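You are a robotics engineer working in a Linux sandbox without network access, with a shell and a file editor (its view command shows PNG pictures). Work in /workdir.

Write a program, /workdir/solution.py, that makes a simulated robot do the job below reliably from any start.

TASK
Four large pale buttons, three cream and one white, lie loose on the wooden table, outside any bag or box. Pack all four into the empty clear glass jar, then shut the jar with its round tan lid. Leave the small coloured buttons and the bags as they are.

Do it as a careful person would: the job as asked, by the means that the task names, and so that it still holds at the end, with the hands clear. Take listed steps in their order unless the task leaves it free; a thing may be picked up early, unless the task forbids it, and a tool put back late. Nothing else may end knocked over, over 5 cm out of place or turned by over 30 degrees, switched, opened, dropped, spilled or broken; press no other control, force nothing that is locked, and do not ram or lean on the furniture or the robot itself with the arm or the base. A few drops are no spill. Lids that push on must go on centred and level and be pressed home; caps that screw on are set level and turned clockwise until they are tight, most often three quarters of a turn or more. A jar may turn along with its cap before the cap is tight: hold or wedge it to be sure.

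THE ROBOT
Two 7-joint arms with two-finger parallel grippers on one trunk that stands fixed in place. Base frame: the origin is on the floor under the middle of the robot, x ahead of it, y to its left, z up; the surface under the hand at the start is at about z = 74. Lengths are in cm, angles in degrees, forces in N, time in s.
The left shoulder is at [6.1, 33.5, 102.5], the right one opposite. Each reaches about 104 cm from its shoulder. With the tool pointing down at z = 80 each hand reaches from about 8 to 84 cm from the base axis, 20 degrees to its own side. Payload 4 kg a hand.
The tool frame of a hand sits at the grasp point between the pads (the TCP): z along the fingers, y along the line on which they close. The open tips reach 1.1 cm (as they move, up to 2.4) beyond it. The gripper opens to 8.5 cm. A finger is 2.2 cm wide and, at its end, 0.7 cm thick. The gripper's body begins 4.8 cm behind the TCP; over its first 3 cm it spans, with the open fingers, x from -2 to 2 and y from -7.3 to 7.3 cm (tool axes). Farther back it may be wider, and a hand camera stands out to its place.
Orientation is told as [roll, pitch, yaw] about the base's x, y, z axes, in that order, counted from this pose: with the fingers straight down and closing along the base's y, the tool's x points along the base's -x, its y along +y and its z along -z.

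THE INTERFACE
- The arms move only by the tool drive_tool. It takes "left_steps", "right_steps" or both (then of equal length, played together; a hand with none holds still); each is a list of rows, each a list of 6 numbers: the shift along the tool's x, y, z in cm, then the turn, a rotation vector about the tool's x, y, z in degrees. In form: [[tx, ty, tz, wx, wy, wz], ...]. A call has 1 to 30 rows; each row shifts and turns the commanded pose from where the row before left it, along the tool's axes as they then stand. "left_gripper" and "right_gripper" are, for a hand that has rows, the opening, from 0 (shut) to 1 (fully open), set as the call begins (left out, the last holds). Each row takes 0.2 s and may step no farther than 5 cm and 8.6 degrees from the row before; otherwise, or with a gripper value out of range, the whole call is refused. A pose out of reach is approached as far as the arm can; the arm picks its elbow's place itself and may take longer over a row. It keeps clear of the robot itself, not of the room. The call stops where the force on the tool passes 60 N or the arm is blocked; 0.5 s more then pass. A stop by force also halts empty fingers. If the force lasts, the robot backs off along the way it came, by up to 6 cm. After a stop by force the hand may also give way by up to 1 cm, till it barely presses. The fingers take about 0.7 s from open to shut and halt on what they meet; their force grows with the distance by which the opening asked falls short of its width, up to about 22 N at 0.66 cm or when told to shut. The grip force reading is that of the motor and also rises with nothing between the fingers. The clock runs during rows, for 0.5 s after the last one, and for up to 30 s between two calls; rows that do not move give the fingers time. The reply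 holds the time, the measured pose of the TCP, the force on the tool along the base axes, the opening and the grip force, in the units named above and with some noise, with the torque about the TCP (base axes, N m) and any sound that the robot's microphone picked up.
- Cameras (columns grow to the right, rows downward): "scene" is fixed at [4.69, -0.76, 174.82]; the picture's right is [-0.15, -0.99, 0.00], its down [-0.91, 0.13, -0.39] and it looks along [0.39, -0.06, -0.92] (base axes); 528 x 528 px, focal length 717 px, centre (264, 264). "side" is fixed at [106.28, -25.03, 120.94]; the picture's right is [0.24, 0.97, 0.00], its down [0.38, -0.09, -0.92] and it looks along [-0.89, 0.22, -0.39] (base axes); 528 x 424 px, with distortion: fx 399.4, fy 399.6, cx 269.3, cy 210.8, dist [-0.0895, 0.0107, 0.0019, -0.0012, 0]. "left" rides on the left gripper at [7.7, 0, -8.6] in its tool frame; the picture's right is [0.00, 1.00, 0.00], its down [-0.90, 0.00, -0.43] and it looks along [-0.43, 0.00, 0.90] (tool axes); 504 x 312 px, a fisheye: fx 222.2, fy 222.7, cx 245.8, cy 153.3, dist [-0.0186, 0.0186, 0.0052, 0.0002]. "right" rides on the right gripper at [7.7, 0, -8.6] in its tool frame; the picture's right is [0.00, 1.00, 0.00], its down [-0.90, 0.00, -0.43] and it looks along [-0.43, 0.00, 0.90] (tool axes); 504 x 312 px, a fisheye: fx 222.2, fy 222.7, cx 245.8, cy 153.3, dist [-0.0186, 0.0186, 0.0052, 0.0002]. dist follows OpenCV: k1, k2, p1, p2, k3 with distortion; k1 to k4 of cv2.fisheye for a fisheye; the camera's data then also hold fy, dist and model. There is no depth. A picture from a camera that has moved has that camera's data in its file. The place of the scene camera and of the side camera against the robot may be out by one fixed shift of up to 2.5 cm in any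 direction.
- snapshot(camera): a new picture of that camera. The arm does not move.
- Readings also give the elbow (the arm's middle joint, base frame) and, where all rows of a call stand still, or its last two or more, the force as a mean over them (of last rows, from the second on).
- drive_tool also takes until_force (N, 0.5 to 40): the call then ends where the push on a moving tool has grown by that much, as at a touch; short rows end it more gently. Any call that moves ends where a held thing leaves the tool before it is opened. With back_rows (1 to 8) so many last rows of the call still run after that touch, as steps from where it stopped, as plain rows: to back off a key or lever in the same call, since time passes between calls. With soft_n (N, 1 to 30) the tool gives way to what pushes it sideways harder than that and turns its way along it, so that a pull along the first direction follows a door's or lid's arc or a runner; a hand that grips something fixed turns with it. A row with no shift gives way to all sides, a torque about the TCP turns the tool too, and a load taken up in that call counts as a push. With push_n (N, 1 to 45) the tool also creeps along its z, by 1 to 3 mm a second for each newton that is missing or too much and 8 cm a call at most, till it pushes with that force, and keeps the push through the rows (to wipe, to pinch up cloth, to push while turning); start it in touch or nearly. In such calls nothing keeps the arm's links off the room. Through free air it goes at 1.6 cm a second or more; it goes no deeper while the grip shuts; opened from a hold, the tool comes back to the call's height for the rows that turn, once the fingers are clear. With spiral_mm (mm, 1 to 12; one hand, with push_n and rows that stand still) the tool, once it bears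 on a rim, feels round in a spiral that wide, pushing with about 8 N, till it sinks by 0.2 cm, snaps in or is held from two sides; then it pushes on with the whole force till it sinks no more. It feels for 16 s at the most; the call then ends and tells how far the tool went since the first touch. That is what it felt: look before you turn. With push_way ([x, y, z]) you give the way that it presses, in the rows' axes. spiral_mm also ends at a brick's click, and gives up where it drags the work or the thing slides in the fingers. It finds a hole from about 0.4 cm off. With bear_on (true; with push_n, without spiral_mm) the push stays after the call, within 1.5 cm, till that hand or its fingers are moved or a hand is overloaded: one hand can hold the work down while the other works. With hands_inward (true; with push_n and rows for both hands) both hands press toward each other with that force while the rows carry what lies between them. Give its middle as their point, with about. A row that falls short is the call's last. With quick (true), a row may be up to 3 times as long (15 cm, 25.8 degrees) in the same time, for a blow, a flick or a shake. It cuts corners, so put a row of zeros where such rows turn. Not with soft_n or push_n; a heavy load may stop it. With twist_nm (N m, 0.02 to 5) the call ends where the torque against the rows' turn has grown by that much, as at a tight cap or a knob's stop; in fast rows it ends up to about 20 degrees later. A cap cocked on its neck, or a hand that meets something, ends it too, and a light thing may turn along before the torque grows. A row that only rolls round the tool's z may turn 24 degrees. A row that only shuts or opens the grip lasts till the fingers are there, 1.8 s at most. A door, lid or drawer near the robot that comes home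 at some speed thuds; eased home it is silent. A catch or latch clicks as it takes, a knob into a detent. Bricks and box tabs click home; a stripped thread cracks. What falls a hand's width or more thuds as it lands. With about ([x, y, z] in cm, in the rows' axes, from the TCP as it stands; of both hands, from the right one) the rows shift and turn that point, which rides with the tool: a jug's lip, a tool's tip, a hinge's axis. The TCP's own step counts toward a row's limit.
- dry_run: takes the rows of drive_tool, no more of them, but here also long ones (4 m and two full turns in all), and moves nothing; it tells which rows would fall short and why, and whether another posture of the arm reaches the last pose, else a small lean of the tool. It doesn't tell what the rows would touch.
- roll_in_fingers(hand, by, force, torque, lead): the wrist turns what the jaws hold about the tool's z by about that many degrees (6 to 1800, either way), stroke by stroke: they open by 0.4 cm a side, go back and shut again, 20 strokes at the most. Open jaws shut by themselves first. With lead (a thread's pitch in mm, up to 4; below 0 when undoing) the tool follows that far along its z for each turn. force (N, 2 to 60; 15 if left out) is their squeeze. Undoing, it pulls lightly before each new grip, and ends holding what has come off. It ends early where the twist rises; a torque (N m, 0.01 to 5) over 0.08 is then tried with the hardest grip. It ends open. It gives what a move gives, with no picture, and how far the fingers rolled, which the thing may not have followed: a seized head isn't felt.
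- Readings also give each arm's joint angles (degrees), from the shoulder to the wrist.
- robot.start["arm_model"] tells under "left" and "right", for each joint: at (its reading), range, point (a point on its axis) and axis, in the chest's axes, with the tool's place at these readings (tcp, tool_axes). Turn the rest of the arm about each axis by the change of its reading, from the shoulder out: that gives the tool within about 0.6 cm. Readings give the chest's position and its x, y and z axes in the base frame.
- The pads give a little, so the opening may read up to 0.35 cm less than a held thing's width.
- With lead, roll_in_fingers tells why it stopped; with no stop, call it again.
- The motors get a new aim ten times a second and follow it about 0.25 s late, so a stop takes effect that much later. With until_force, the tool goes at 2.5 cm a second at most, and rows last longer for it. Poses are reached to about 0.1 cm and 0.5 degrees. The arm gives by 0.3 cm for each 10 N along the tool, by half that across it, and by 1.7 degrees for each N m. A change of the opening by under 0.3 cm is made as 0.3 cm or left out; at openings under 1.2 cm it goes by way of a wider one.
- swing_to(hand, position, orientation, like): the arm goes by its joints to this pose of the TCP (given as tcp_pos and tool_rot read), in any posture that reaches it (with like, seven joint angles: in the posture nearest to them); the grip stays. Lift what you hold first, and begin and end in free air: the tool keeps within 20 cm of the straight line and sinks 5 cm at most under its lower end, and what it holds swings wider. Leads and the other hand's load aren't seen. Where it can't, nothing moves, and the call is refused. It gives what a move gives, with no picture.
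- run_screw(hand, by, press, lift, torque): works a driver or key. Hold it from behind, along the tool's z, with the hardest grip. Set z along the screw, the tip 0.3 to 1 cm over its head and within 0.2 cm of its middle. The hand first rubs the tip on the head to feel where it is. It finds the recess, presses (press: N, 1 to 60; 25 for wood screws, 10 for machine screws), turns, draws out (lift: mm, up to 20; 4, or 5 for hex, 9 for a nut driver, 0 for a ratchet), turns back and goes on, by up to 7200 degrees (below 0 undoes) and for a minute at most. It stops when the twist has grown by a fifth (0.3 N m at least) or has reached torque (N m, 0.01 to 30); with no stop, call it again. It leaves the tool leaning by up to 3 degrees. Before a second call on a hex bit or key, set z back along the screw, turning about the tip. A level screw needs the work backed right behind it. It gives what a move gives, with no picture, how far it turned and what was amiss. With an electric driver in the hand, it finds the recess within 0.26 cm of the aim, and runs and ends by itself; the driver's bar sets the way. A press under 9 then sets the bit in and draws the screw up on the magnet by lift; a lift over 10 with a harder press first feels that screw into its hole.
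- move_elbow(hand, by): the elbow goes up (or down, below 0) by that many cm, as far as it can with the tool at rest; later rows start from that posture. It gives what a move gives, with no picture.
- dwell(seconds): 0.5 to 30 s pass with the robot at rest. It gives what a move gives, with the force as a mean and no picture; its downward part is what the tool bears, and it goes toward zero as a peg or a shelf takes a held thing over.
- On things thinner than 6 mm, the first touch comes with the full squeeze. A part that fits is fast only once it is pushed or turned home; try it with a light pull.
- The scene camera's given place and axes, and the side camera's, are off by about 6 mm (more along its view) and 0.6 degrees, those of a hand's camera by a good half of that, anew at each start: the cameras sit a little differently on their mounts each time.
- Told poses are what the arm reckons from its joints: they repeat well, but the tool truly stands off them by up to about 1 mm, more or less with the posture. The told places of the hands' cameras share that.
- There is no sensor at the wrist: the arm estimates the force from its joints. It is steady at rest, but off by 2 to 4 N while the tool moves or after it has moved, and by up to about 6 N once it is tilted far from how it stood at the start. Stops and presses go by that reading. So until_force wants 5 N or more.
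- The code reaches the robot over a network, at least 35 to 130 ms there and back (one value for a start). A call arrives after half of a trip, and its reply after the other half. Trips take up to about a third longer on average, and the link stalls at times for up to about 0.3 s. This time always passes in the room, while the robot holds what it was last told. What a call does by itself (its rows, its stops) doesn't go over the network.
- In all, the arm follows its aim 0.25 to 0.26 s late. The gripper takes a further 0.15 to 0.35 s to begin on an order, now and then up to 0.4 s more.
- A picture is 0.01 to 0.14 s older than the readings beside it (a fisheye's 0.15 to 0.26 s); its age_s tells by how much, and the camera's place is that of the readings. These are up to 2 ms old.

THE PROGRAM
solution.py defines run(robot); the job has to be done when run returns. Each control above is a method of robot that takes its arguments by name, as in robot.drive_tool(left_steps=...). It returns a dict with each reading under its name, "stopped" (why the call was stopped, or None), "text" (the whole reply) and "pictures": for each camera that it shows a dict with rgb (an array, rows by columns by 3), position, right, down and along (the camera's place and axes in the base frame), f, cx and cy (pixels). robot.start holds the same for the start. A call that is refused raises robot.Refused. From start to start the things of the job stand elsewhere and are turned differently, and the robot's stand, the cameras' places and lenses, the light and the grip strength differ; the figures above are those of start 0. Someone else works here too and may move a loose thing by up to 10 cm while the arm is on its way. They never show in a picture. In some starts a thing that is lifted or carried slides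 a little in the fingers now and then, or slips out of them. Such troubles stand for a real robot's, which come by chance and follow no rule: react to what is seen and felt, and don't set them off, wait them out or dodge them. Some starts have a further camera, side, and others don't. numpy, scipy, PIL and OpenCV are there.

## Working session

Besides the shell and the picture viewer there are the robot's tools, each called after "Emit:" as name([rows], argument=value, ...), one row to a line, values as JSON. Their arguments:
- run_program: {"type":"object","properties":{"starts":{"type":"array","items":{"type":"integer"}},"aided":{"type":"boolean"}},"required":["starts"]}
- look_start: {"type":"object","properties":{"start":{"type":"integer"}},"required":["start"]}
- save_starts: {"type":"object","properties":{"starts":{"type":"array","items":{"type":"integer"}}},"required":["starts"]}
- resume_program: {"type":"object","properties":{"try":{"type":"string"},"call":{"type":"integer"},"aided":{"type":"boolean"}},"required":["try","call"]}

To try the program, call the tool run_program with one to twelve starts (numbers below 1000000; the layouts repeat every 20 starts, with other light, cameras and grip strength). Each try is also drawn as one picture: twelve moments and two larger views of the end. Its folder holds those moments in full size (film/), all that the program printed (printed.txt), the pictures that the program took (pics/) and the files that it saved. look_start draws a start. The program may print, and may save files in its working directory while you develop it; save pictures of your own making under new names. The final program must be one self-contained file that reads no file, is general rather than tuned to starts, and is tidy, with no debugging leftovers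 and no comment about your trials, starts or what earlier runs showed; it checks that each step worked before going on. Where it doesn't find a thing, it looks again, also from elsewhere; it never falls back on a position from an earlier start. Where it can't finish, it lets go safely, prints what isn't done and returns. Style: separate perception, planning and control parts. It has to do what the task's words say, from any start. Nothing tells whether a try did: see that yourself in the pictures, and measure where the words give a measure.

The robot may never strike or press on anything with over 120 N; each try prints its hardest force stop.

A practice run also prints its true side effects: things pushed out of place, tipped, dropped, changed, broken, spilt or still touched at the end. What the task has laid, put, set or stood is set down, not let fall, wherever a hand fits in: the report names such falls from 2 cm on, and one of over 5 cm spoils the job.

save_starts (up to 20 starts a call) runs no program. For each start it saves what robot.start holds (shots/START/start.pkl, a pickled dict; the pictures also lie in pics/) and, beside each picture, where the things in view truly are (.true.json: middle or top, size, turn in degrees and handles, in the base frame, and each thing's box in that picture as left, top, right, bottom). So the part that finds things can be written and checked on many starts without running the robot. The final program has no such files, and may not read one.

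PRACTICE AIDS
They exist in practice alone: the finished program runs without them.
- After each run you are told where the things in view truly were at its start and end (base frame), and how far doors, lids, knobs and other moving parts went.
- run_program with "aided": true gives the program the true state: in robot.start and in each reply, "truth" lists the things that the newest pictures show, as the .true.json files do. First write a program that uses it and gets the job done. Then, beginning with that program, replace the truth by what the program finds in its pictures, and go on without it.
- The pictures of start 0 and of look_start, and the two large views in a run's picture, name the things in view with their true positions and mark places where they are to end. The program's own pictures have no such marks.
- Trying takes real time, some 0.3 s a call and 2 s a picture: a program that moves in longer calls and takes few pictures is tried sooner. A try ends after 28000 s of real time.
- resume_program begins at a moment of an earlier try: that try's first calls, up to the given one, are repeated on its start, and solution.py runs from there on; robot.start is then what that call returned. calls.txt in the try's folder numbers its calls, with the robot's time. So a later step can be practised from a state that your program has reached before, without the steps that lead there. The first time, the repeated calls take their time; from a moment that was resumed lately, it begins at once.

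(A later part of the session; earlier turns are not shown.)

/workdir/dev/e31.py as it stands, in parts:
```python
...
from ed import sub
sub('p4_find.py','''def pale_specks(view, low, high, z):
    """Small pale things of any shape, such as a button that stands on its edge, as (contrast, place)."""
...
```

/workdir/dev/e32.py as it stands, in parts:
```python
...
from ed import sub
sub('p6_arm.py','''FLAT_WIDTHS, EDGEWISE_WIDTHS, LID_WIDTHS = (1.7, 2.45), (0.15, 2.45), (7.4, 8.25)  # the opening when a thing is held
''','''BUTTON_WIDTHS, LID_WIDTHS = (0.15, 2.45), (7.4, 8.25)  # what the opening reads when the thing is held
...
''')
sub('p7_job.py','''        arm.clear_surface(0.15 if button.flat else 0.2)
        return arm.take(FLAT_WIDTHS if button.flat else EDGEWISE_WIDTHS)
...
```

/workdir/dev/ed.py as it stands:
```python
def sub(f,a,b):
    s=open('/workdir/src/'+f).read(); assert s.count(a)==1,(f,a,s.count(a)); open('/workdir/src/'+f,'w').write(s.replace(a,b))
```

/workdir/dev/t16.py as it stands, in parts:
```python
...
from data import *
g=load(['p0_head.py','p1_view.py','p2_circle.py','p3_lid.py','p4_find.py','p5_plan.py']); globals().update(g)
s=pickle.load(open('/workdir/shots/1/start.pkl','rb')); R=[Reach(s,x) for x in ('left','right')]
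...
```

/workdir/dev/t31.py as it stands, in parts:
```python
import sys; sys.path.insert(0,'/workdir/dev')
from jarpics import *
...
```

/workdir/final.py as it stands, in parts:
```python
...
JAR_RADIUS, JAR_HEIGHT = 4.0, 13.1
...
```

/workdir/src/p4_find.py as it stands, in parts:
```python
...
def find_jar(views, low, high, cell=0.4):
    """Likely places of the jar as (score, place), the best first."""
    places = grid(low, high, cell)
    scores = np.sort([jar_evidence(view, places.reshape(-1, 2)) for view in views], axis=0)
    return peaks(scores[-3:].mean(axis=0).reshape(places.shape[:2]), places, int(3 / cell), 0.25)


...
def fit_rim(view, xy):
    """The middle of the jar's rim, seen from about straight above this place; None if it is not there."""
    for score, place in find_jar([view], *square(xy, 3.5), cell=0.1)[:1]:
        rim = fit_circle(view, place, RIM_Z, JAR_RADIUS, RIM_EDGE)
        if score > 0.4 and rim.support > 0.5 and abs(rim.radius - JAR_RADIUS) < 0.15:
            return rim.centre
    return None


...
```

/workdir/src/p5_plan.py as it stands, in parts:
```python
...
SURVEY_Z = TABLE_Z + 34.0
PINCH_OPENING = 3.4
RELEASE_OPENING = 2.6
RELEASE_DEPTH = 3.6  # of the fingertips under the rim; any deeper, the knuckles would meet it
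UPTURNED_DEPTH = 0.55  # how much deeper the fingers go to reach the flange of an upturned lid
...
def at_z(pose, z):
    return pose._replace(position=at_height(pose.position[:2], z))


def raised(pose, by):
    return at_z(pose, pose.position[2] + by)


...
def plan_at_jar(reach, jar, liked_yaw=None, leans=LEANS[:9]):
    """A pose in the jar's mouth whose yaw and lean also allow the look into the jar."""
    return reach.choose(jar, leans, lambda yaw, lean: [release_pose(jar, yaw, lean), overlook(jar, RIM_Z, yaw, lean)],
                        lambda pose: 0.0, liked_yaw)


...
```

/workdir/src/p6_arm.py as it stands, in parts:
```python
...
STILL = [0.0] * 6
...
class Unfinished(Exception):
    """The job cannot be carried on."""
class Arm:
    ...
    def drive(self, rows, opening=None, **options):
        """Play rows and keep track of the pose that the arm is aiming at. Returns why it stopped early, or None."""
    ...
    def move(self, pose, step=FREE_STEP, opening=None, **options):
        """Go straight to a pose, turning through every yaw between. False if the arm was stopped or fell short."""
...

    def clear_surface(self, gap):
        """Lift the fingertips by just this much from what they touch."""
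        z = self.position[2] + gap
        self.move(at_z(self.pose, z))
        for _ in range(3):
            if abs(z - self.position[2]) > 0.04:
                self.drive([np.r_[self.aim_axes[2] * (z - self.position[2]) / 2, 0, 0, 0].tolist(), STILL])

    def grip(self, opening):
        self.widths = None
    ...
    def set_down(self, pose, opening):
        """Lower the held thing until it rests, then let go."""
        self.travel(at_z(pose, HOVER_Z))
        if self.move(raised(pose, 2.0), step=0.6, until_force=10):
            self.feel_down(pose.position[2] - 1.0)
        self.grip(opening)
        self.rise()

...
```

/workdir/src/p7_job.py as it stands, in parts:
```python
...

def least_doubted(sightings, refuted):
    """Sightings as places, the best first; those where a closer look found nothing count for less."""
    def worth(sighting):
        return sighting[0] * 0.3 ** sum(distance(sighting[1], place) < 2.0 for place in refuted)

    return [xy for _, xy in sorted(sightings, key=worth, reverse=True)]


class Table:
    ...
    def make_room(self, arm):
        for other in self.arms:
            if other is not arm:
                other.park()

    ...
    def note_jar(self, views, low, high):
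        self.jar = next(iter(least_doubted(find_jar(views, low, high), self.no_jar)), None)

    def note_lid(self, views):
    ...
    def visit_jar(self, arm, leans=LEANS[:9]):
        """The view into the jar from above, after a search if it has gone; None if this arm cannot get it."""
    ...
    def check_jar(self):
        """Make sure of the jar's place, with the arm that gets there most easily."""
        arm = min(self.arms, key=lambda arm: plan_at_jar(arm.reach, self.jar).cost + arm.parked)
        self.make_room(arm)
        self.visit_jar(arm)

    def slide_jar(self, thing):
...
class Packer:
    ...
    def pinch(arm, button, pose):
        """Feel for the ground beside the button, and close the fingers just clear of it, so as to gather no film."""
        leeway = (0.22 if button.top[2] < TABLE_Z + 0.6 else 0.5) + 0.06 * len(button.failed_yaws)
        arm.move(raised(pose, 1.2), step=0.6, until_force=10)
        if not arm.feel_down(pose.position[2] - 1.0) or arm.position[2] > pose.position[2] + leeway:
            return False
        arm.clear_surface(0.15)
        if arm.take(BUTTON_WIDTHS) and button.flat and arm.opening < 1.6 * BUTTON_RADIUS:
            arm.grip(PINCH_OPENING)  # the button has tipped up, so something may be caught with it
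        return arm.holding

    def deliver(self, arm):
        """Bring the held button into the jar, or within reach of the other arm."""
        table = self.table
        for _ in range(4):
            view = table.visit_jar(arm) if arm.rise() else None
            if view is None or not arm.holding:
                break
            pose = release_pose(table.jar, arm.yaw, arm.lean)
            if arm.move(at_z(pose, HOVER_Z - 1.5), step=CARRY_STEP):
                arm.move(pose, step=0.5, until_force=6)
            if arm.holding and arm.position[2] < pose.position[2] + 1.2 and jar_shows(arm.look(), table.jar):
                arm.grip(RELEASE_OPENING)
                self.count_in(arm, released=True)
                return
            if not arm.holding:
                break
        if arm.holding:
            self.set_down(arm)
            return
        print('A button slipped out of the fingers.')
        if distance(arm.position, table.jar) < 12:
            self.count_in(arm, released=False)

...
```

```bash
cd /workdir; python3 - <<'E'
import sys; sys.path.insert(0,'/workdir/dev')
from ed import sub
sub('p6_arm.py','''    def clear_surface(self, gap):
        """Lift the fingertips by just this much from what they touch."""
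        z = self.position[2] + gap
        self.move(at_z(self.pose, z))
        for _ in range(3):
            if abs(z - self.position[2]) > 0.04:
                self.drive([np.r_[self.aim_axes[2] * (z - self.position[2]) / 2, 0, 0, 0].tolist(), STILL])

''','')
sub('p7_job.py','arm.clear_surface(0.15)','arm.move(raised(arm.pose, PINCH_CLEARANCE))')
sub('p5_plan.py','PINCH_OPENING = 3.4\n','PINCH_OPENING = 3.4\nPINCH_CLEARANCE = 0.14  # the fingertips sink by about half of this as they close\n')
sub('p4_find.py','''        if score > 0.4 and rim.support > 0.5 and abs(rim.radius - JAR_RADIUS) < 0.15:
''','''        error = abs(rim.radius - JAR_RADIUS)
        if score > 0.4 and rim.support > 0.5 and error < 0.15 or rim.support > 0.8 and error < 0.35:
''')
sub('p7_job.py','''def least_doubted(sightings, refuted):
    """Sightings as places, the best first; those where a closer look found nothing count for less."""
    def worth(sighting):
        return sighting[0] * 0.3 ** sum''','''def least_doubted(sightings, refuted, doubt=0.3):
    """Sightings as places, the best first; those where a closer look found nothing count for less."""
    def worth(sighting):
        return sighting[0] * doubt ** sum''')
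sub('p7_job.py','''        self.jar = next(iter(least_doubted(find_jar(views, low, high), self.no_jar)), None)
''','''        places = least_doubted(find_jar(views, low, high), self.no_jar, 0.65)
        self.jar = next((xy for xy in places if any(plan_at_jar(arm.reach, xy).pose for arm in self.arms)), None)
''')
sub('p7_job.py','''        arm = min(self.arms, key=lambda arm: plan_at_jar(arm.reach, self.jar).cost + arm.parked)
        self.make_room(arm)
        self.visit_jar(arm)
''','''        for _ in range(4):
            arm = min(self.arms, key=lambda arm: plan_at_jar(arm.reach, self.jar).cost + arm.parked)
            self.make_room(arm)
            if self.visit_jar(arm) is not None:
                return
        raise Unfinished('the jar is out of reach')
''')
sub('p7_job.py','''        if arm.holding:
            self.set_down(arm)
            return
        print('A button''','''        if arm.holding:
            self.set_down(arm)
            table.check_jar()
            return
        print('A button''')
sub('p7_job.py','''        if arm.holding:
            self.set_down(arm)
            return
        print('The lid''','''        if arm.holding:
            self.set_down(arm)
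            table.check_jar()
            return
        print('The lid''')
E
cat build.sh; cat dev/hooks.py; cat dev/sum.py; ./build.sh dev
```

```text
#!/bin/bash
cd /workdir; cat src/p[0-9]_*.py > final.py
if [ "$1" = dev ]; then shift; cat final.py "$@" dev/hooks.py > solution.py; else cp final.py solution.py; fi
python -c "import ast;ast.parse(open('solution.py').read())" && python -m pyflakes final.py 2>/dev/null; wc -l final.py


# ---- development only: logging wrapper
import pickle as _pk, functools as _ft, sys as _sys, traceback as _tb
_run = run
def run(robot):
    np.set_printoptions(precision=2, suppress=True, linewidth=250)
    lines, log, depth, state = [], [], [0], {'t': 0, 'n': 0, 'truth': {}}
    def short(x):
        if isinstance(x, View): return 'view%s' % x.picture.get('k')
        if isinstance(x, Arm): return x.side
        if isinstance(x, Thing): return 'Thing%s' % x.top
        if isinstance(x, Pose): return 'Pose%s' % np.r_[x.position, x.yaw, x.lean]
        if isinstance(x, (float, np.floating)): return '%.2f' % x
        if isinstance(x, (list, tuple)): return '(' + ', '.join(short(i) for i in x[:6]) + ')'
        if isinstance(x, (Table, Packer, Closer, HandCamera)): return ''
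        return str(x)[:60]
    def traced(f, name):
        @_ft.wraps(f)
        def g(*a, **k):
            lines.append('  ' * depth[0] + '> %s %s' % (name, ' '.join(short(x) for x in a)))
            depth[0] += 1
            try: r = f(*a, **k)
            finally: depth[0] -= 1
            lines.append('  ' * depth[0] + '< %s %s' % (name, short(r)))
            if name == 'Table.survey':
                t = a[0]; lines.append('  ' * depth[0] + '= jar %s lid %s buttons %s packed %d+%d' % (t.jar, short(t.lid), short(t.buttons), t.packed, t.maybe_packed))
            return r
        return g
    G = globals()
    for cls, names in ((Table, 'survey visit_jar spot_button free_place slide_jar'), (Packer, 'next_step pick pinch deliver count_in set_down'), (Closer, 'next_step pick deliver seat set_down press turn_over take_over')):
        for n in names.split():
            raw = cls.__dict__.get(n)
            if raw is None: continue
            f = traced(getattr(cls, n), cls.__name__ + '.' + n)
            setattr(cls, n, staticmethod(f) if isinstance(raw, staticmethod) else f)
    for n in 'fit_rim spot_lid fit_offered_lid fit_held_lid jar_shows buttons_in_jar pale_area'.split():
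        if n in G: G[n] = traced(G[n], n)
    arms = {}
    init = Arm.__init__
    def init2(self, r, side): arms[side] = self; init(self, r, side)
    Arm.__init__ = init2
    first = dict(robot.start)
    if len(first.get('pictures', {})) < 3:
        first['pictures'] = {c: robot.snapshot(camera=c)['pictures'][c] for c in ('left', 'right')}
        first.setdefault('arm_model', {'left': {'at': [7.94, 21.35, -31.5, 80.46, 11.09, 81.34, 140.62], 'range': [[-175.0, 175.0], [-126.0, 126.0], [-175.0, 175.0], [2.0, 145.0], [-175.0, 175.0], [-117.0, 117.0], [-175.0, 175.0]], 'point': [[6.0, 33.0, -12.84], [6.07, 33.53, 0.0], [13.75, 33.11, 19.59], [20.95, 31.55, 39.31], [36.5, 17.99, 36.26], [44.59, 11.34, 34.66], [44.56, 11.34, 17.91]], 'axis': [[0.0, 0.0, -1.0], [0.1381, 0.9904, 0.0], [0.3606, -0.0503, 0.9313], [0.5997, 0.7773, -0.1902], [0.7643, -0.6268, -0.1519], [0.6341, 0.7732, -0.0001], [-0.001, 0.0008, -1.0]], 'slides': [False, False, False, False, False, False, False], 'tcp': [44.54, 11.35, 3.71], 'tool_axes': [[-1.0, -0.0005, 0.001], [-0.0005, 1.0, 0.0008], [-0.001, 0.0008, -1.0]]}, 'right': {'at': [130.24, -19.96, 88.96, 81.44, 20.21, 98.38, 141.74], 'range': [[-175.0, 175.0], [-126.0, 126.0], [-175.0, 175.0], [2.0, 145.0], [-175.0, 175.0], [-117.0, 117.0], [-175.0, 175.0]], 'point': [[6.0, -33.0, -12.84], [6.41, -32.65, 0.0], [11.54, -37.72, 19.77], [15.78, -42.75, 39.77], [31.57, -29.53, 43.03], [39.79, -23.03, 44.58], [39.79, -23.02, 27.83]], 'axis': [[0.0, 0.0, 1.0], [-0.7634, -0.6459, 0.0], [-0.2205, 0.2605, -0.94], [-0.6208, 0.7058, 0.3412], [-0.7767, -0.6127, -0.1461], [-0.6192, 0.7852, -0.0006], [-0.0006, 0.0003, 1.0]], 'slides': [False, False, False, False, False, False, False], 'tcp': [39.8, -23.03, 13.63], 'tool_axes': [[-1.0, 0.0, -0.0006], [0.0, 1.0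, -0.0003], [0.0006, -0.0003, -1.0]]}}); first.setdefault('chest position', [0.01, 0.01, 102.48]); first.setdefault('chest axes', [[1.0, 0.0004, 0.0], [-0.0004, 1.0, 0.0], [0.0, 0.0, 1.0]])
    class Proxy:
        Refused = robot.Refused
        start = first
        def __getattr__(self, name):
            def call(**k):
                r = getattr(robot, name)(**k); state['n'] += 1
                if name == 'snapshot':
                    c = k['camera']; a = arms.get(c); p = r['pictures'][c]; p['k'] = len(log)
                    f = _sys._getframe(1)
                    while f.f_code.co_name in ('picture', 'look', 'g'): f = f.f_back
                    log.append(dict(tag=f.f_code.co_qualname, cam=c, pic=p, truth=r.get('truth', []), tcp=a and a.position, axes=a and a.axes, opening=a and a.opening, mount=a and (a.camera.place, a.camera.axes)))
                    tr = [(t['name'][:1], t['centre']) for t in r.get('truth', []) if t['name'] in ('large button', 'lid', 'glass storage jar') and 'centre' in t]
                    lines.append('  ' * depth[0] + 'pic %d %s' % (p['k'], ' '.join('%s%s' % x for x in tr)))
                else:
                    s = k.get('hand') or ('left' if 'left_steps' in k else 'right')
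                    heard = [l for l in r['text'].split('\n') if 'heard' in l]
                    lines.append('  ' * depth[0] + '#%d %s %s t%.0f %s %s F%s op%.2f j7 %.0f %s %s' % (state['n'], name[:5], s[0], r['time'], r[s + '_tcp_pos'], r[s + '_tool_rot'], r[s + '_contact_force'], r[s + '_opening'], r[s + '_joint angles'][6], (r['stopped'] or '').split(': ')[-1][:40], heard or ''))
                return r
            return call
    try: _run(Proxy())
    except Exception: lines.append(_tb.format_exc()); print(_tb.format_exc()[-600:])
    finally:
        open('trace.txt', 'w').write('\n'.join(lines)); _pk.dump(log, open('log.pkl', 'wb'))
import sys,glob,re,pickle
for d in sorted(glob.glob('/workdir/runs/'+sys.argv[1]+'_*')):
    try: L=open(d+'/trace.txt').read().split('\n')
    except FileNotFoundError: continue
    ev=[];n=0
    for l in L:
        s=l.strip(); m=re.match(r'#(\d+) ',s)
        if m:
            n=int(m.group(1))
            if 'left the tool' in s: ev.append('%d:SLIP%s'%(n,re.search(r'\[.*?\]',s).group(0).replace(' ','')))
            elif re.search(r'j7 -?\d+ +[a-z]',s) and 'changed by as much' not in s: ev.append('%d:STOP(%s)'%(n,s.split('j7')[1][4:44]))
            if ' swing ' in s and n>4: ev.append('%d:swing'%n)
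        elif re.match(r'< (fit_rim|spot_lid|Table.spot_button|Table.visit_jar|Closer.pick) None|< (jar_shows|Packer.pinch|Closer.seat|Closer.press|Closer.take_over) False',s): ev.append('%d:%s'%(n,s[2:].replace('Table.','').replace(' ','=')))
        elif re.match(r'> (Table.survey|Table.slide_jar|\w+.set_down|Closer.turn_over)',s) and n>5: ev.append('%d:%s'%(n,s[2:].replace('Table.','').replace('  ','')))
        elif s.startswith('Traceback'): ev.append('TRACEBACK')
    cnt=' '.join(l.split()[-1] for l in L if '< buttons_in_jar' in l); ar=' '.join(l.split()[-1] for l in L if '< pale_area' in l)
    print(d.split('/')[-1],'|',' '.join(ev),'| n',cnt,'| a',ar)
1424 final.py
```

Emit:
run_program(starts=[32,40,41,42,43,44,45,46,47,48,49,50], aided=true)

```text
start 32: the program ran to its end; ended at 1066 s after 745 calls; force stops 0; side effects: none; picture: runs/022_start32/film.png
truly, at the start (base frame, cm): large button middle [64.7, -12.0, 74.2], turned -85.0 degrees; glass storage jar middle [41.7, -11.6, 80.6], turned -67.0 degrees; large button middle [44.4, -32.8, 74.2], turned 132.0 degrees; large button middle [48.7, -1.7, 74.2], turned -120.0 degrees; large button middle [36.9, 34.5, 74.2], turned -151.0 degrees; lid middle [45.0, -23.0, 75.0], turned 90.0 degrees
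truly, at the end (base frame, cm): large button middle [40.1, -12.6, 74.6], turned -44.0 degrees; glass storage jar middle [41.7, -11.6, 80.6], turned -67.0 degrees; large button middle [42.0, -9.0, 74.6], turned -65.0 degrees; large button middle [42.7, -13.2, 74.6], turned 144.0 degrees; large button middle [40.5, -10.5, 74.6], turned -160.0 degrees; sack of offcuts middle [71.0, 52.8, 85.4], turned 90.0 degrees; lid middle [41.1, -11.6, 88.1], turned -103.0 degrees
A button slipped out of the fingers.
Not done: the buttons are in the jar, but the lid could not be pressed home.

start 40: the program ran to its end; ended at 811 s after 539 calls; force stops 0; side effects: none; picture: runs/022_start40/film.png
truly, at the start (base frame, cm): large button middle [58.7, -20.2, 74.2], turned 89.0 degrees; glass storage jar middle [24.8, 4.7, 80.6], turned 65.0 degrees; large button middle [27.1, -3.9, 74.2], turned -175.0 degrees; large button middle [48.0, 8.8, 74.2], turned -97.0 degrees; large button middle [39.1, -3.9, 74.2], turned -153.0 degrees; lid middle [40.0, -23.0, 75.0], turned 90.0 degrees; bag of safety pins middle [60.6, 10.5, 74.7], turned 90.0 degrees; bag of white labels middle [62.9, 11.2, 75.1], turned 90.0 degrees
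truly, at the end (base frame, cm): large button middle [24.1, 5.8, 74.6], turned 138.0 degrees; glass storage jar middle [24.8, 4.7, 80.6], turned 65.0 degrees; large button middle [25.3, 5.9, 75.0], turned -171.0 degrees; large button middle [26.4, 6.0, 74.6], turned -131.0 degrees; large button middle [24.5, 3.3, 74.6], turned -151.0 degrees; sack of offcuts middle [66.0, 52.8, 85.4], turned 90.0 degrees; large button middle [31.0, 71.3, 75.3], turned 136.0 degrees; large button middle [28.6, 70.5, 75.0], turned 143.0 degrees; large button middle [31.4, 73.9, 75.3], turned 134.0 degrees; large button middle [29.1, 73.5, 74.9], turned 161.0 degrees; large button middle [29.4, 74.8, 75.3], turned 133.0 degrees; large button middle [27.1, 73.5, 75.3], turned 153.0 degrees; large button middle [25.8, 72.0, 74.6], turned 157.0 degrees; sorting tray middle [29.0, 74.5, 75.2], turned 90.0 degrees; large button middle [32.9, 78.0, 75.0], turned 128.0 degrees
A button slipped out of the fingers.
Not done: the buttons are in the jar, but the lid could not be pressed home.

start 41: the program ran to its end; ended at 205 s after 126 calls; force stops 0; side effects: none; picture: runs/022_start41/film.png
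truly, at the start (base frame, cm): large button middle [57.7, -10.5, 74.2], turned -87.0 degrees; glass storage jar middle [42.6, -0.9, 80.6], turned -60.0 degrees; large button middle [23.0, -1.7, 74.2], turned -138.0 degrees; large button middle [33.8, -12.7, 74.2], turned 148.0 degrees; large button middle [35.7, 14.3, 74.2], turned -19.0 degrees; bag of safety pins middle [60.6, 10.6, 74.7], turned 90.0 degrees; bag of white labels middle [62.9, 11.3, 75.1], turned 90.0 degrees; bag of olive buttons middle [68.2, 17.2, 74.7], turned 90.0 degrees; lid middle [40.0, -23.0, 75.0], turned 90.0 degrees; bag of black cord ends middle [66.5, 2.1, 74.7], turned 90.0 degrees; bag of brass rings middle [69.3, 8.7, 74.8], turned 90.0 degrees; bag of slate buttons middle [69.2, 13.8, 75.0], turned 90.0 degrees; bag of trouser hooks middle [70.4, 5.6, 75.0], turned 90.0 degrees
truly, at the end (base frame, cm): large button middle [42.5, -1.0, 75.0], turned -77.0 degrees; glass storage jar middle [42.6, -0.8, 80.6], turned -60.0 degrees; large button middle [42.0, -0.8, 75.3], turned -150.0 degrees; large button middle [42.9, -0.8, 74.6], turned 141.0 degrees; large button middle [40.7, 0.8, 74.6], turned -84.0 degrees; sack of offcuts middle [66.0, 52.8, 85.4], turned 90.0 degrees; button middle [29.8, 68.7, 74.9], turned 164.0 degrees; large button middle [30.9, 71.3, 75.3], turned 136.0 degrees; large button middle [31.6, 70.6, 74.6], turned 163.0 degrees; large button middle [31.3, 71.1, 75.0], turned 123.0 degrees; button middle [33.1, 72.0, 74.9], turned 93.0 degrees; large button middle [28.6, 70.6, 75.0], turned 143.0 degrees; large button middle [28.5, 70.4, 74.6], turned 130.0 degrees; large button middle [31.4, 73.9, 75.3], turned 134.0 degrees; large button middle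 [31.3, 73.6, 74.6], turned 163.0 degrees; button middle [33.1, 74.6, 74.6], turned 163.0 degrees
The buttons are in the jar and its lid is pressed home.

start 42: the program ran to its end; ended at 214 s after 122 calls; force stops 0; side effects: none; picture: runs/022_start42/film.png
truly, at the start (base frame, cm): large button middle [54.8, -10.1, 74.2], turned 104.0 degrees; glass storage jar middle [48.7, 1.6, 80.6], turned -143.0 degrees; large button middle [24.7, 2.3, 74.2], turned 98.0 degrees; large button middle [21.6, 8.7, 74.2], turned -118.0 degrees; large button middle [25.4, 25.9, 74.2], turned -105.0 degrees; lid middle [40.0, -23.0, 75.0], turned 90.0 degrees
truly, at the end (base frame, cm): large button middle [48.8, -0.7, 74.6], turned 109.0 degrees; glass storage jar middle [48.7, 1.7, 80.6], turned -143.0 degrees; large button middle [48.6, 1.5, 74.6], turned 74.0 degrees; large button middle [48.3, 1.5, 75.0], turned -120.0 degrees; large button middle [48.7, 4.0, 74.6], turned -122.0 degrees; sack of offcuts middle [66.0, 52.8, 85.4], turned 90.0 degrees; large button middle [30.9, 71.3, 75.3], turned 136.0 degrees; large button middle [31.6, 70.6, 74.6], turned 163.0 degrees; large button middle [31.3, 71.1, 75.0], turned 123.0 degrees; button middle [33.1, 72.0, 74.9], turned 93.0 degrees; large button middle [28.6, 70.6, 75.0], turned 143.0 degrees; large button middle [28.5, 70.4, 74.6], turned 130.0 degrees; large button middle [31.4, 73.9, 75.3], turned 134.0 degrees; large button middle [31.3, 73.6, 74.6], turned 163.0 degrees; button middle [33.1, 74.6, 74.6], turned 163.0 degrees; button middle [29.1, 72.5, 74.6], turned 176.0 degrees
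The buttons are in the jar and its lid is pressed home.

start 43: the program ran to its end; ended at 237 s after 138 calls; force stops 0; side effects: none; picture: runs/022_start43/film.png
truly, at the start (base frame, cm): large button middle [59.7, -22.2, 74.2], turned 85.0 degrees; glass storage jar middle [34.8, 3.7, 80.6], turned 86.0 degrees; large button middle [42.1, 8.7, 74.2], turned 3.0 degrees; large button middle [47.1, 16.7, 74.2], turned 163.0 degrees; large button middle [28.9, 37.3, 74.2], turned 109.0 degrees; lid middle [40.0, -13.0, 75.0], turned 90.0 degrees; bag of safety pins middle [60.6, 20.6, 74.7], turned 90.0 degrees; bag of white labels middle [62.9, 21.3, 75.1], turned 90.0 degrees
truly, at the end (base frame, cm): large button middle [34.4, 4.0, 74.6], turned 105.0 degrees; glass storage jar middle [34.8, 3.8, 80.6], turned 86.0 degrees; large button middle [34.3, 3.3, 75.0], turned 5.0 degrees; large button middle [35.9, 5.5, 74.6], turned 180.0 degrees; large button middle [36.6, 3.5, 74.6], turned -42.0 degrees; sack of offcuts middle [66.0, 62.8, 85.4], turned 90.0 degrees
The buttons are in the jar and its lid is pressed home.

start 44: the program ran to its end; ended at 227 s after 128 calls; force stops 0; side effects: none; picture: runs/022_start44/film.png
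truly, at the start (base frame, cm): large button middle [57.1, -10.4, 74.2], turned 147.0 degrees; glass storage jar middle [41.5, 12.9, 80.6], turned -136.0 degrees; large button middle [27.1, 2.8, 74.2], turned -27.0 degrees; large button middle [50.1, 4.0, 74.2], turned -2.0 degrees; large button middle [34.5, 28.6, 74.2], turned 96.0 degrees; lid middle [40.0, -23.0, 75.0], turned 90.0 degrees; sack of offcuts middle [66.0, 52.8, 85.4], turned 90.0 degrees; bag of safety pins middle [60.6, 10.5, 74.7], turned 90.0 degrees; bag of olive buttons middle [68.2, 17.1, 74.7], turned 90.0 degrees; bag of white labels middle [62.9, 11.2, 75.1], turned 90.0 degrees
truly, at the end (base frame, cm): large button middle [40.0, 14.9, 75.5], turned -152.0 degrees; glass storage jar middle [41.5, 12.9, 80.6], turned -136.0 degrees; large button middle [41.7, 11.6, 74.6], turned -22.0 degrees; large button middle [40.1, 13.1, 74.8], turned -40.0 degrees; large button middle [42.0, 13.8, 74.6], turned -43.0 degrees; sack of offcuts middle [66.0, 52.8, 85.4], turned 90.0 degrees; large button middle [31.0, 71.3, 75.3], turned 136.0 degrees; large button middle [31.3, 71.1, 75.0], turned 123.0 degrees; button middle [33.1, 72.0, 74.9], turned 93.0 degrees; large button middle [28.6, 70.5, 75.0], turned 143.0 degrees; large button middle [31.4, 73.9, 75.3], turned 134.0 degrees; lid middle [41.5, 12.9, 87.4], turned 90.0 degrees; button middle [33.1, 74.6, 74.6], turned 163.0 degrees; large button middle [29.1, 73.5, 74.9], turned 161.0 degrees; large button middle [29.4, 74.8, 75.3], turned 133.0 degrees; large button middle [27.1, 73.5, 75.3], turned 153.0 degrees
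The buttons are in the jar and its lid is pressed home.

start 45: the program ran to its end; ended at 221 s after 126 calls; force stops 0; side effects: none; picture: runs/022_start45/film.png
truly, at the start (base frame, cm): large button middle [57.9, -18.3, 74.2], turned 61.0 degrees; glass storage jar middle [53.0, -7.9, 80.6], turned -92.0 degrees; large button middle [40.1, -31.7, 74.2], turned -10.0 degrees; large button middle [40.0, 31.8, 74.2], turned 37.0 degrees; large button middle [52.5, -0.9, 74.2], turned -3.0 degrees; lid middle [40.0, -23.0, 75.0], turned 90.0 degrees; bag of a few white buttons middle [73.1, -18.4, 74.3], turned 90.0 degrees
truly, at the end (base frame, cm): large button middle [52.6, -10.3, 74.6], turned -65.0 degrees; glass storage jar middle [53.0, -7.9, 80.6], turned -92.0 degrees; large button middle [52.9, -7.4, 74.6], turned -14.0 degrees; large button middle [53.0, -8.0, 75.0], turned 44.0 degrees; large button middle [51.8, -6.2, 74.8], turned 39.0 degrees; sack of offcuts middle [66.0, 52.8, 85.4], turned 90.0 degrees; large button middle [30.9, 71.3, 75.3], turned 136.0 degrees; large button middle [31.4, 73.9, 75.3], turned 134.0 degrees; large button middle [29.1, 73.5, 74.9], turned 161.0 degrees; large button middle [29.3, 74.9, 75.3], turned 133.0 degrees; large button middle [27.1, 73.5, 75.3], turned 153.0 degrees; sorting tray middle [29.0, 74.5, 75.2], turned 90.0 degrees; large button middle [32.8, 78.0, 75.0], turned 128.0 degrees
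The buttons are in the jar and its lid is pressed home.

start 46: the program ran to its end; ended at 227 s after 128 calls; force stops 0; side effects: none; picture: runs/022_start46/film.png
truly, at the start (base frame, cm): large button middle [70.3, -21.0, 74.2], turned 63.0 degrees; glass storage jar middle [32.6, 9.3, 80.6], turned -28.0 degrees; large button middle [54.4, -21.7, 74.2], turned 0.0 degrees; large button middle [32.9, 35.9, 74.2], turned -43.0 degrees; large button middle [51.7, 25.2, 74.2], turned -81.0 degrees
truly, at the end (base frame, cm): large button middle [32.6, 9.4, 75.3], turned 64.0 degrees; glass storage jar middle [32.6, 9.3, 80.6], turned -28.0 degrees; large button middle [32.9, 9.8, 74.6], turned 11.0 degrees; large button middle [33.5, 7.0, 74.6], turned -16.0 degrees; large button middle [33.0, 8.9, 75.0], turned -83.0 degrees; sack of offcuts middle [71.0, 57.8, 85.4], turned 90.0 degrees; large button middle [36.0, 76.3, 75.3], turned 136.0 degrees; large button middle [36.4, 78.9, 75.3], turned 134.0 degrees; large button middle [34.1, 78.5, 74.9], turned 161.0 degrees
The buttons are in the jar and its lid is pressed home.

start 47: the program ran to its end; ended at 237 s after 135 calls; force stops 0; side effects: none; picture: runs/022_start47/film.png
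truly, at the start (base frame, cm): large button middle [63.7, -28.1, 74.2], turned 106.0 degrees; glass storage jar middle [29.9, 3.8, 80.6], turned -77.0 degrees; large button middle [36.3, 12.8, 74.2], turned -79.0 degrees; large button middle [32.0, 24.4, 74.2], turned 116.0 degrees; large button middle [55.7, 40.5, 74.2], turned 12.0 degrees; lid middle [45.0, -18.0, 75.0], turned 90.0 degrees
truly, at the end (base frame, cm): large button middle [32.2, -3.8, 74.8], turned -164.0 degrees; glass storage jar middle [31.0, -1.7, 80.6], turned -77.0 degrees; large button middle [30.7, -2.4, 74.6], turned 68.0 degrees; large button middle [32.1, -0.5, 74.6], turned 126.0 degrees; large button middle [29.8, -1.2, 74.8], turned 14.0 degrees; sack of offcuts middle [71.0, 57.8, 85.4], turned 90.0 degrees
The buttons are in the jar and its lid is pressed home.

start 48: the program ran to its end; ended at 223 s after 130 calls; force stops 0; side effects: none; picture: runs/022_start48/film.png
truly, at the start (base frame, cm): large button middle [76.4, -30.0, 74.2], turned -54.0 degrees; glass storage jar middle [64.3, -1.6, 80.6], turned -8.0 degrees; large button middle [49.7, -34.9, 74.2], turned 120.0 degrees; large button middle [40.9, 17.8, 74.2], turned -84.0 degrees; large button middle [60.3, 33.0, 74.2], turned -113.0 degrees
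truly, at the end (base frame, cm): large button middle [63.1, -2.6, 74.8], turned -5.0 degrees; glass storage jar middle [64.3, -1.6, 80.6], turned -8.0 degrees; large button middle [64.6, -1.4, 74.6], turned 120.0 degrees; large button middle [65.2, -0.3, 74.9], turned -144.0 degrees; large button middle [63.3, 0.8, 74.6], turned -25.0 degrees; large button middle [51.0, 66.3, 75.3], turned 136.0 degrees; large button middle [47.1, 68.5, 75.3], turned 153.0 degrees; large button middle [49.1, 68.5, 74.9], turned 161.0 degrees; large button middle [49.4, 69.8, 75.3], turned 133.0 degrees; large button middle [45.5, 70.6, 75.3], turned 91.0 degrees; sorting tray middle [49.0, 69.5, 75.2], turned 90.0 degrees; scoop middle [37.5, 73.0, 76.1], turned 90.0 degrees; large button middle [47.9, 75.1, 74.6], turned 168.0 degrees; parts bin middle [19.0, 69.0, 80.2], turned -90.0 degrees
The buttons are in the jar and its lid is pressed home.

start 49: the program ran to its end; ended at 213 s after 124 calls; force stops 0; side effects: none; picture: runs/022_start49/film.png
truly, at the start (base frame, cm): large button middle [58.9, -4.2, 74.2], turned 92.0 degrees; glass storage jar middle [47.4, 3.9, 80.6], turned -71.0 degrees; large button middle [51.3, -11.7, 74.2], turned 43.0 degrees; large button middle [40.8, 34.2, 74.2], turned -71.0 degrees; large button middle [30.2, 36.8, 74.2], turned 20.0 degrees; lid middle [40.0, -13.0, 75.0], turned 90.0 degrees
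truly, at the end (base frame, cm): large button middle [47.7, 3.2, 74.8], turned 96.0 degrees; glass storage jar middle [47.4, 3.9, 80.6], turned -71.0 degrees; large button middle [48.7, 5.9, 74.6], turned 46.0 degrees; large button middle [46.8, 4.5, 74.6], turned -146.0 degrees; large button middle [49.5, 4.3, 74.8], turned -45.0 degrees; sack of offcuts middle [66.0, 62.8, 85.4], turned 90.0 degrees
The buttons are in the jar and its lid is pressed home.

start 50: the program ran to its end; ended at 286 s after 172 calls; force stops 0; side effects: none; picture: runs/022_start50/film.png
truly, at the start (base frame, cm): large button middle [65.5, -19.8, 74.2], turned -114.0 degrees; glass storage jar middle [27.2, -22.1, 80.6], turned 57.0 degrees; large button middle [42.9, -15.6, 74.2], turned -127.0 degrees; large button middle [27.7, 1.9, 74.2], turned 48.0 degrees; large button middle [37.4, 13.6, 74.2], turned 134.0 degrees; lid middle [40.0, -23.0, 75.0], turned 90.0 degrees; bag of safety pins middle [60.6, 10.6, 74.7], turned 90.0 degrees; bag of white labels middle [62.9, 11.3, 75.1], turned 90.0 degrees
truly, at the end (base frame, cm): large button middle [25.4, -20.5, 74.6], turned -128.0 degrees; glass storage jar middle [27.2, -22.1, 80.6], turned 57.0 degrees; large button middle [25.1, -22.7, 74.6], turned 17.0 degrees; large button middle [27.1, -22.0, 74.6], turned 59.0 degrees; large button middle [27.6, -22.8, 75.0], turned 59.0 degrees; sack of offcuts middle [66.0, 52.8, 85.4], turned 90.0 degrees; lid middle [27.2, -22.1, 87.4], turned 92.0 degrees; sorting tray middle [29.0, 74.5, 75.2], turned 90.0 degrees
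A button slipped out of the fingers.
A button slipped out of the fingers.
A button slipped out of the fingers.
The buttons are in the jar and its lid is pressed home.
```

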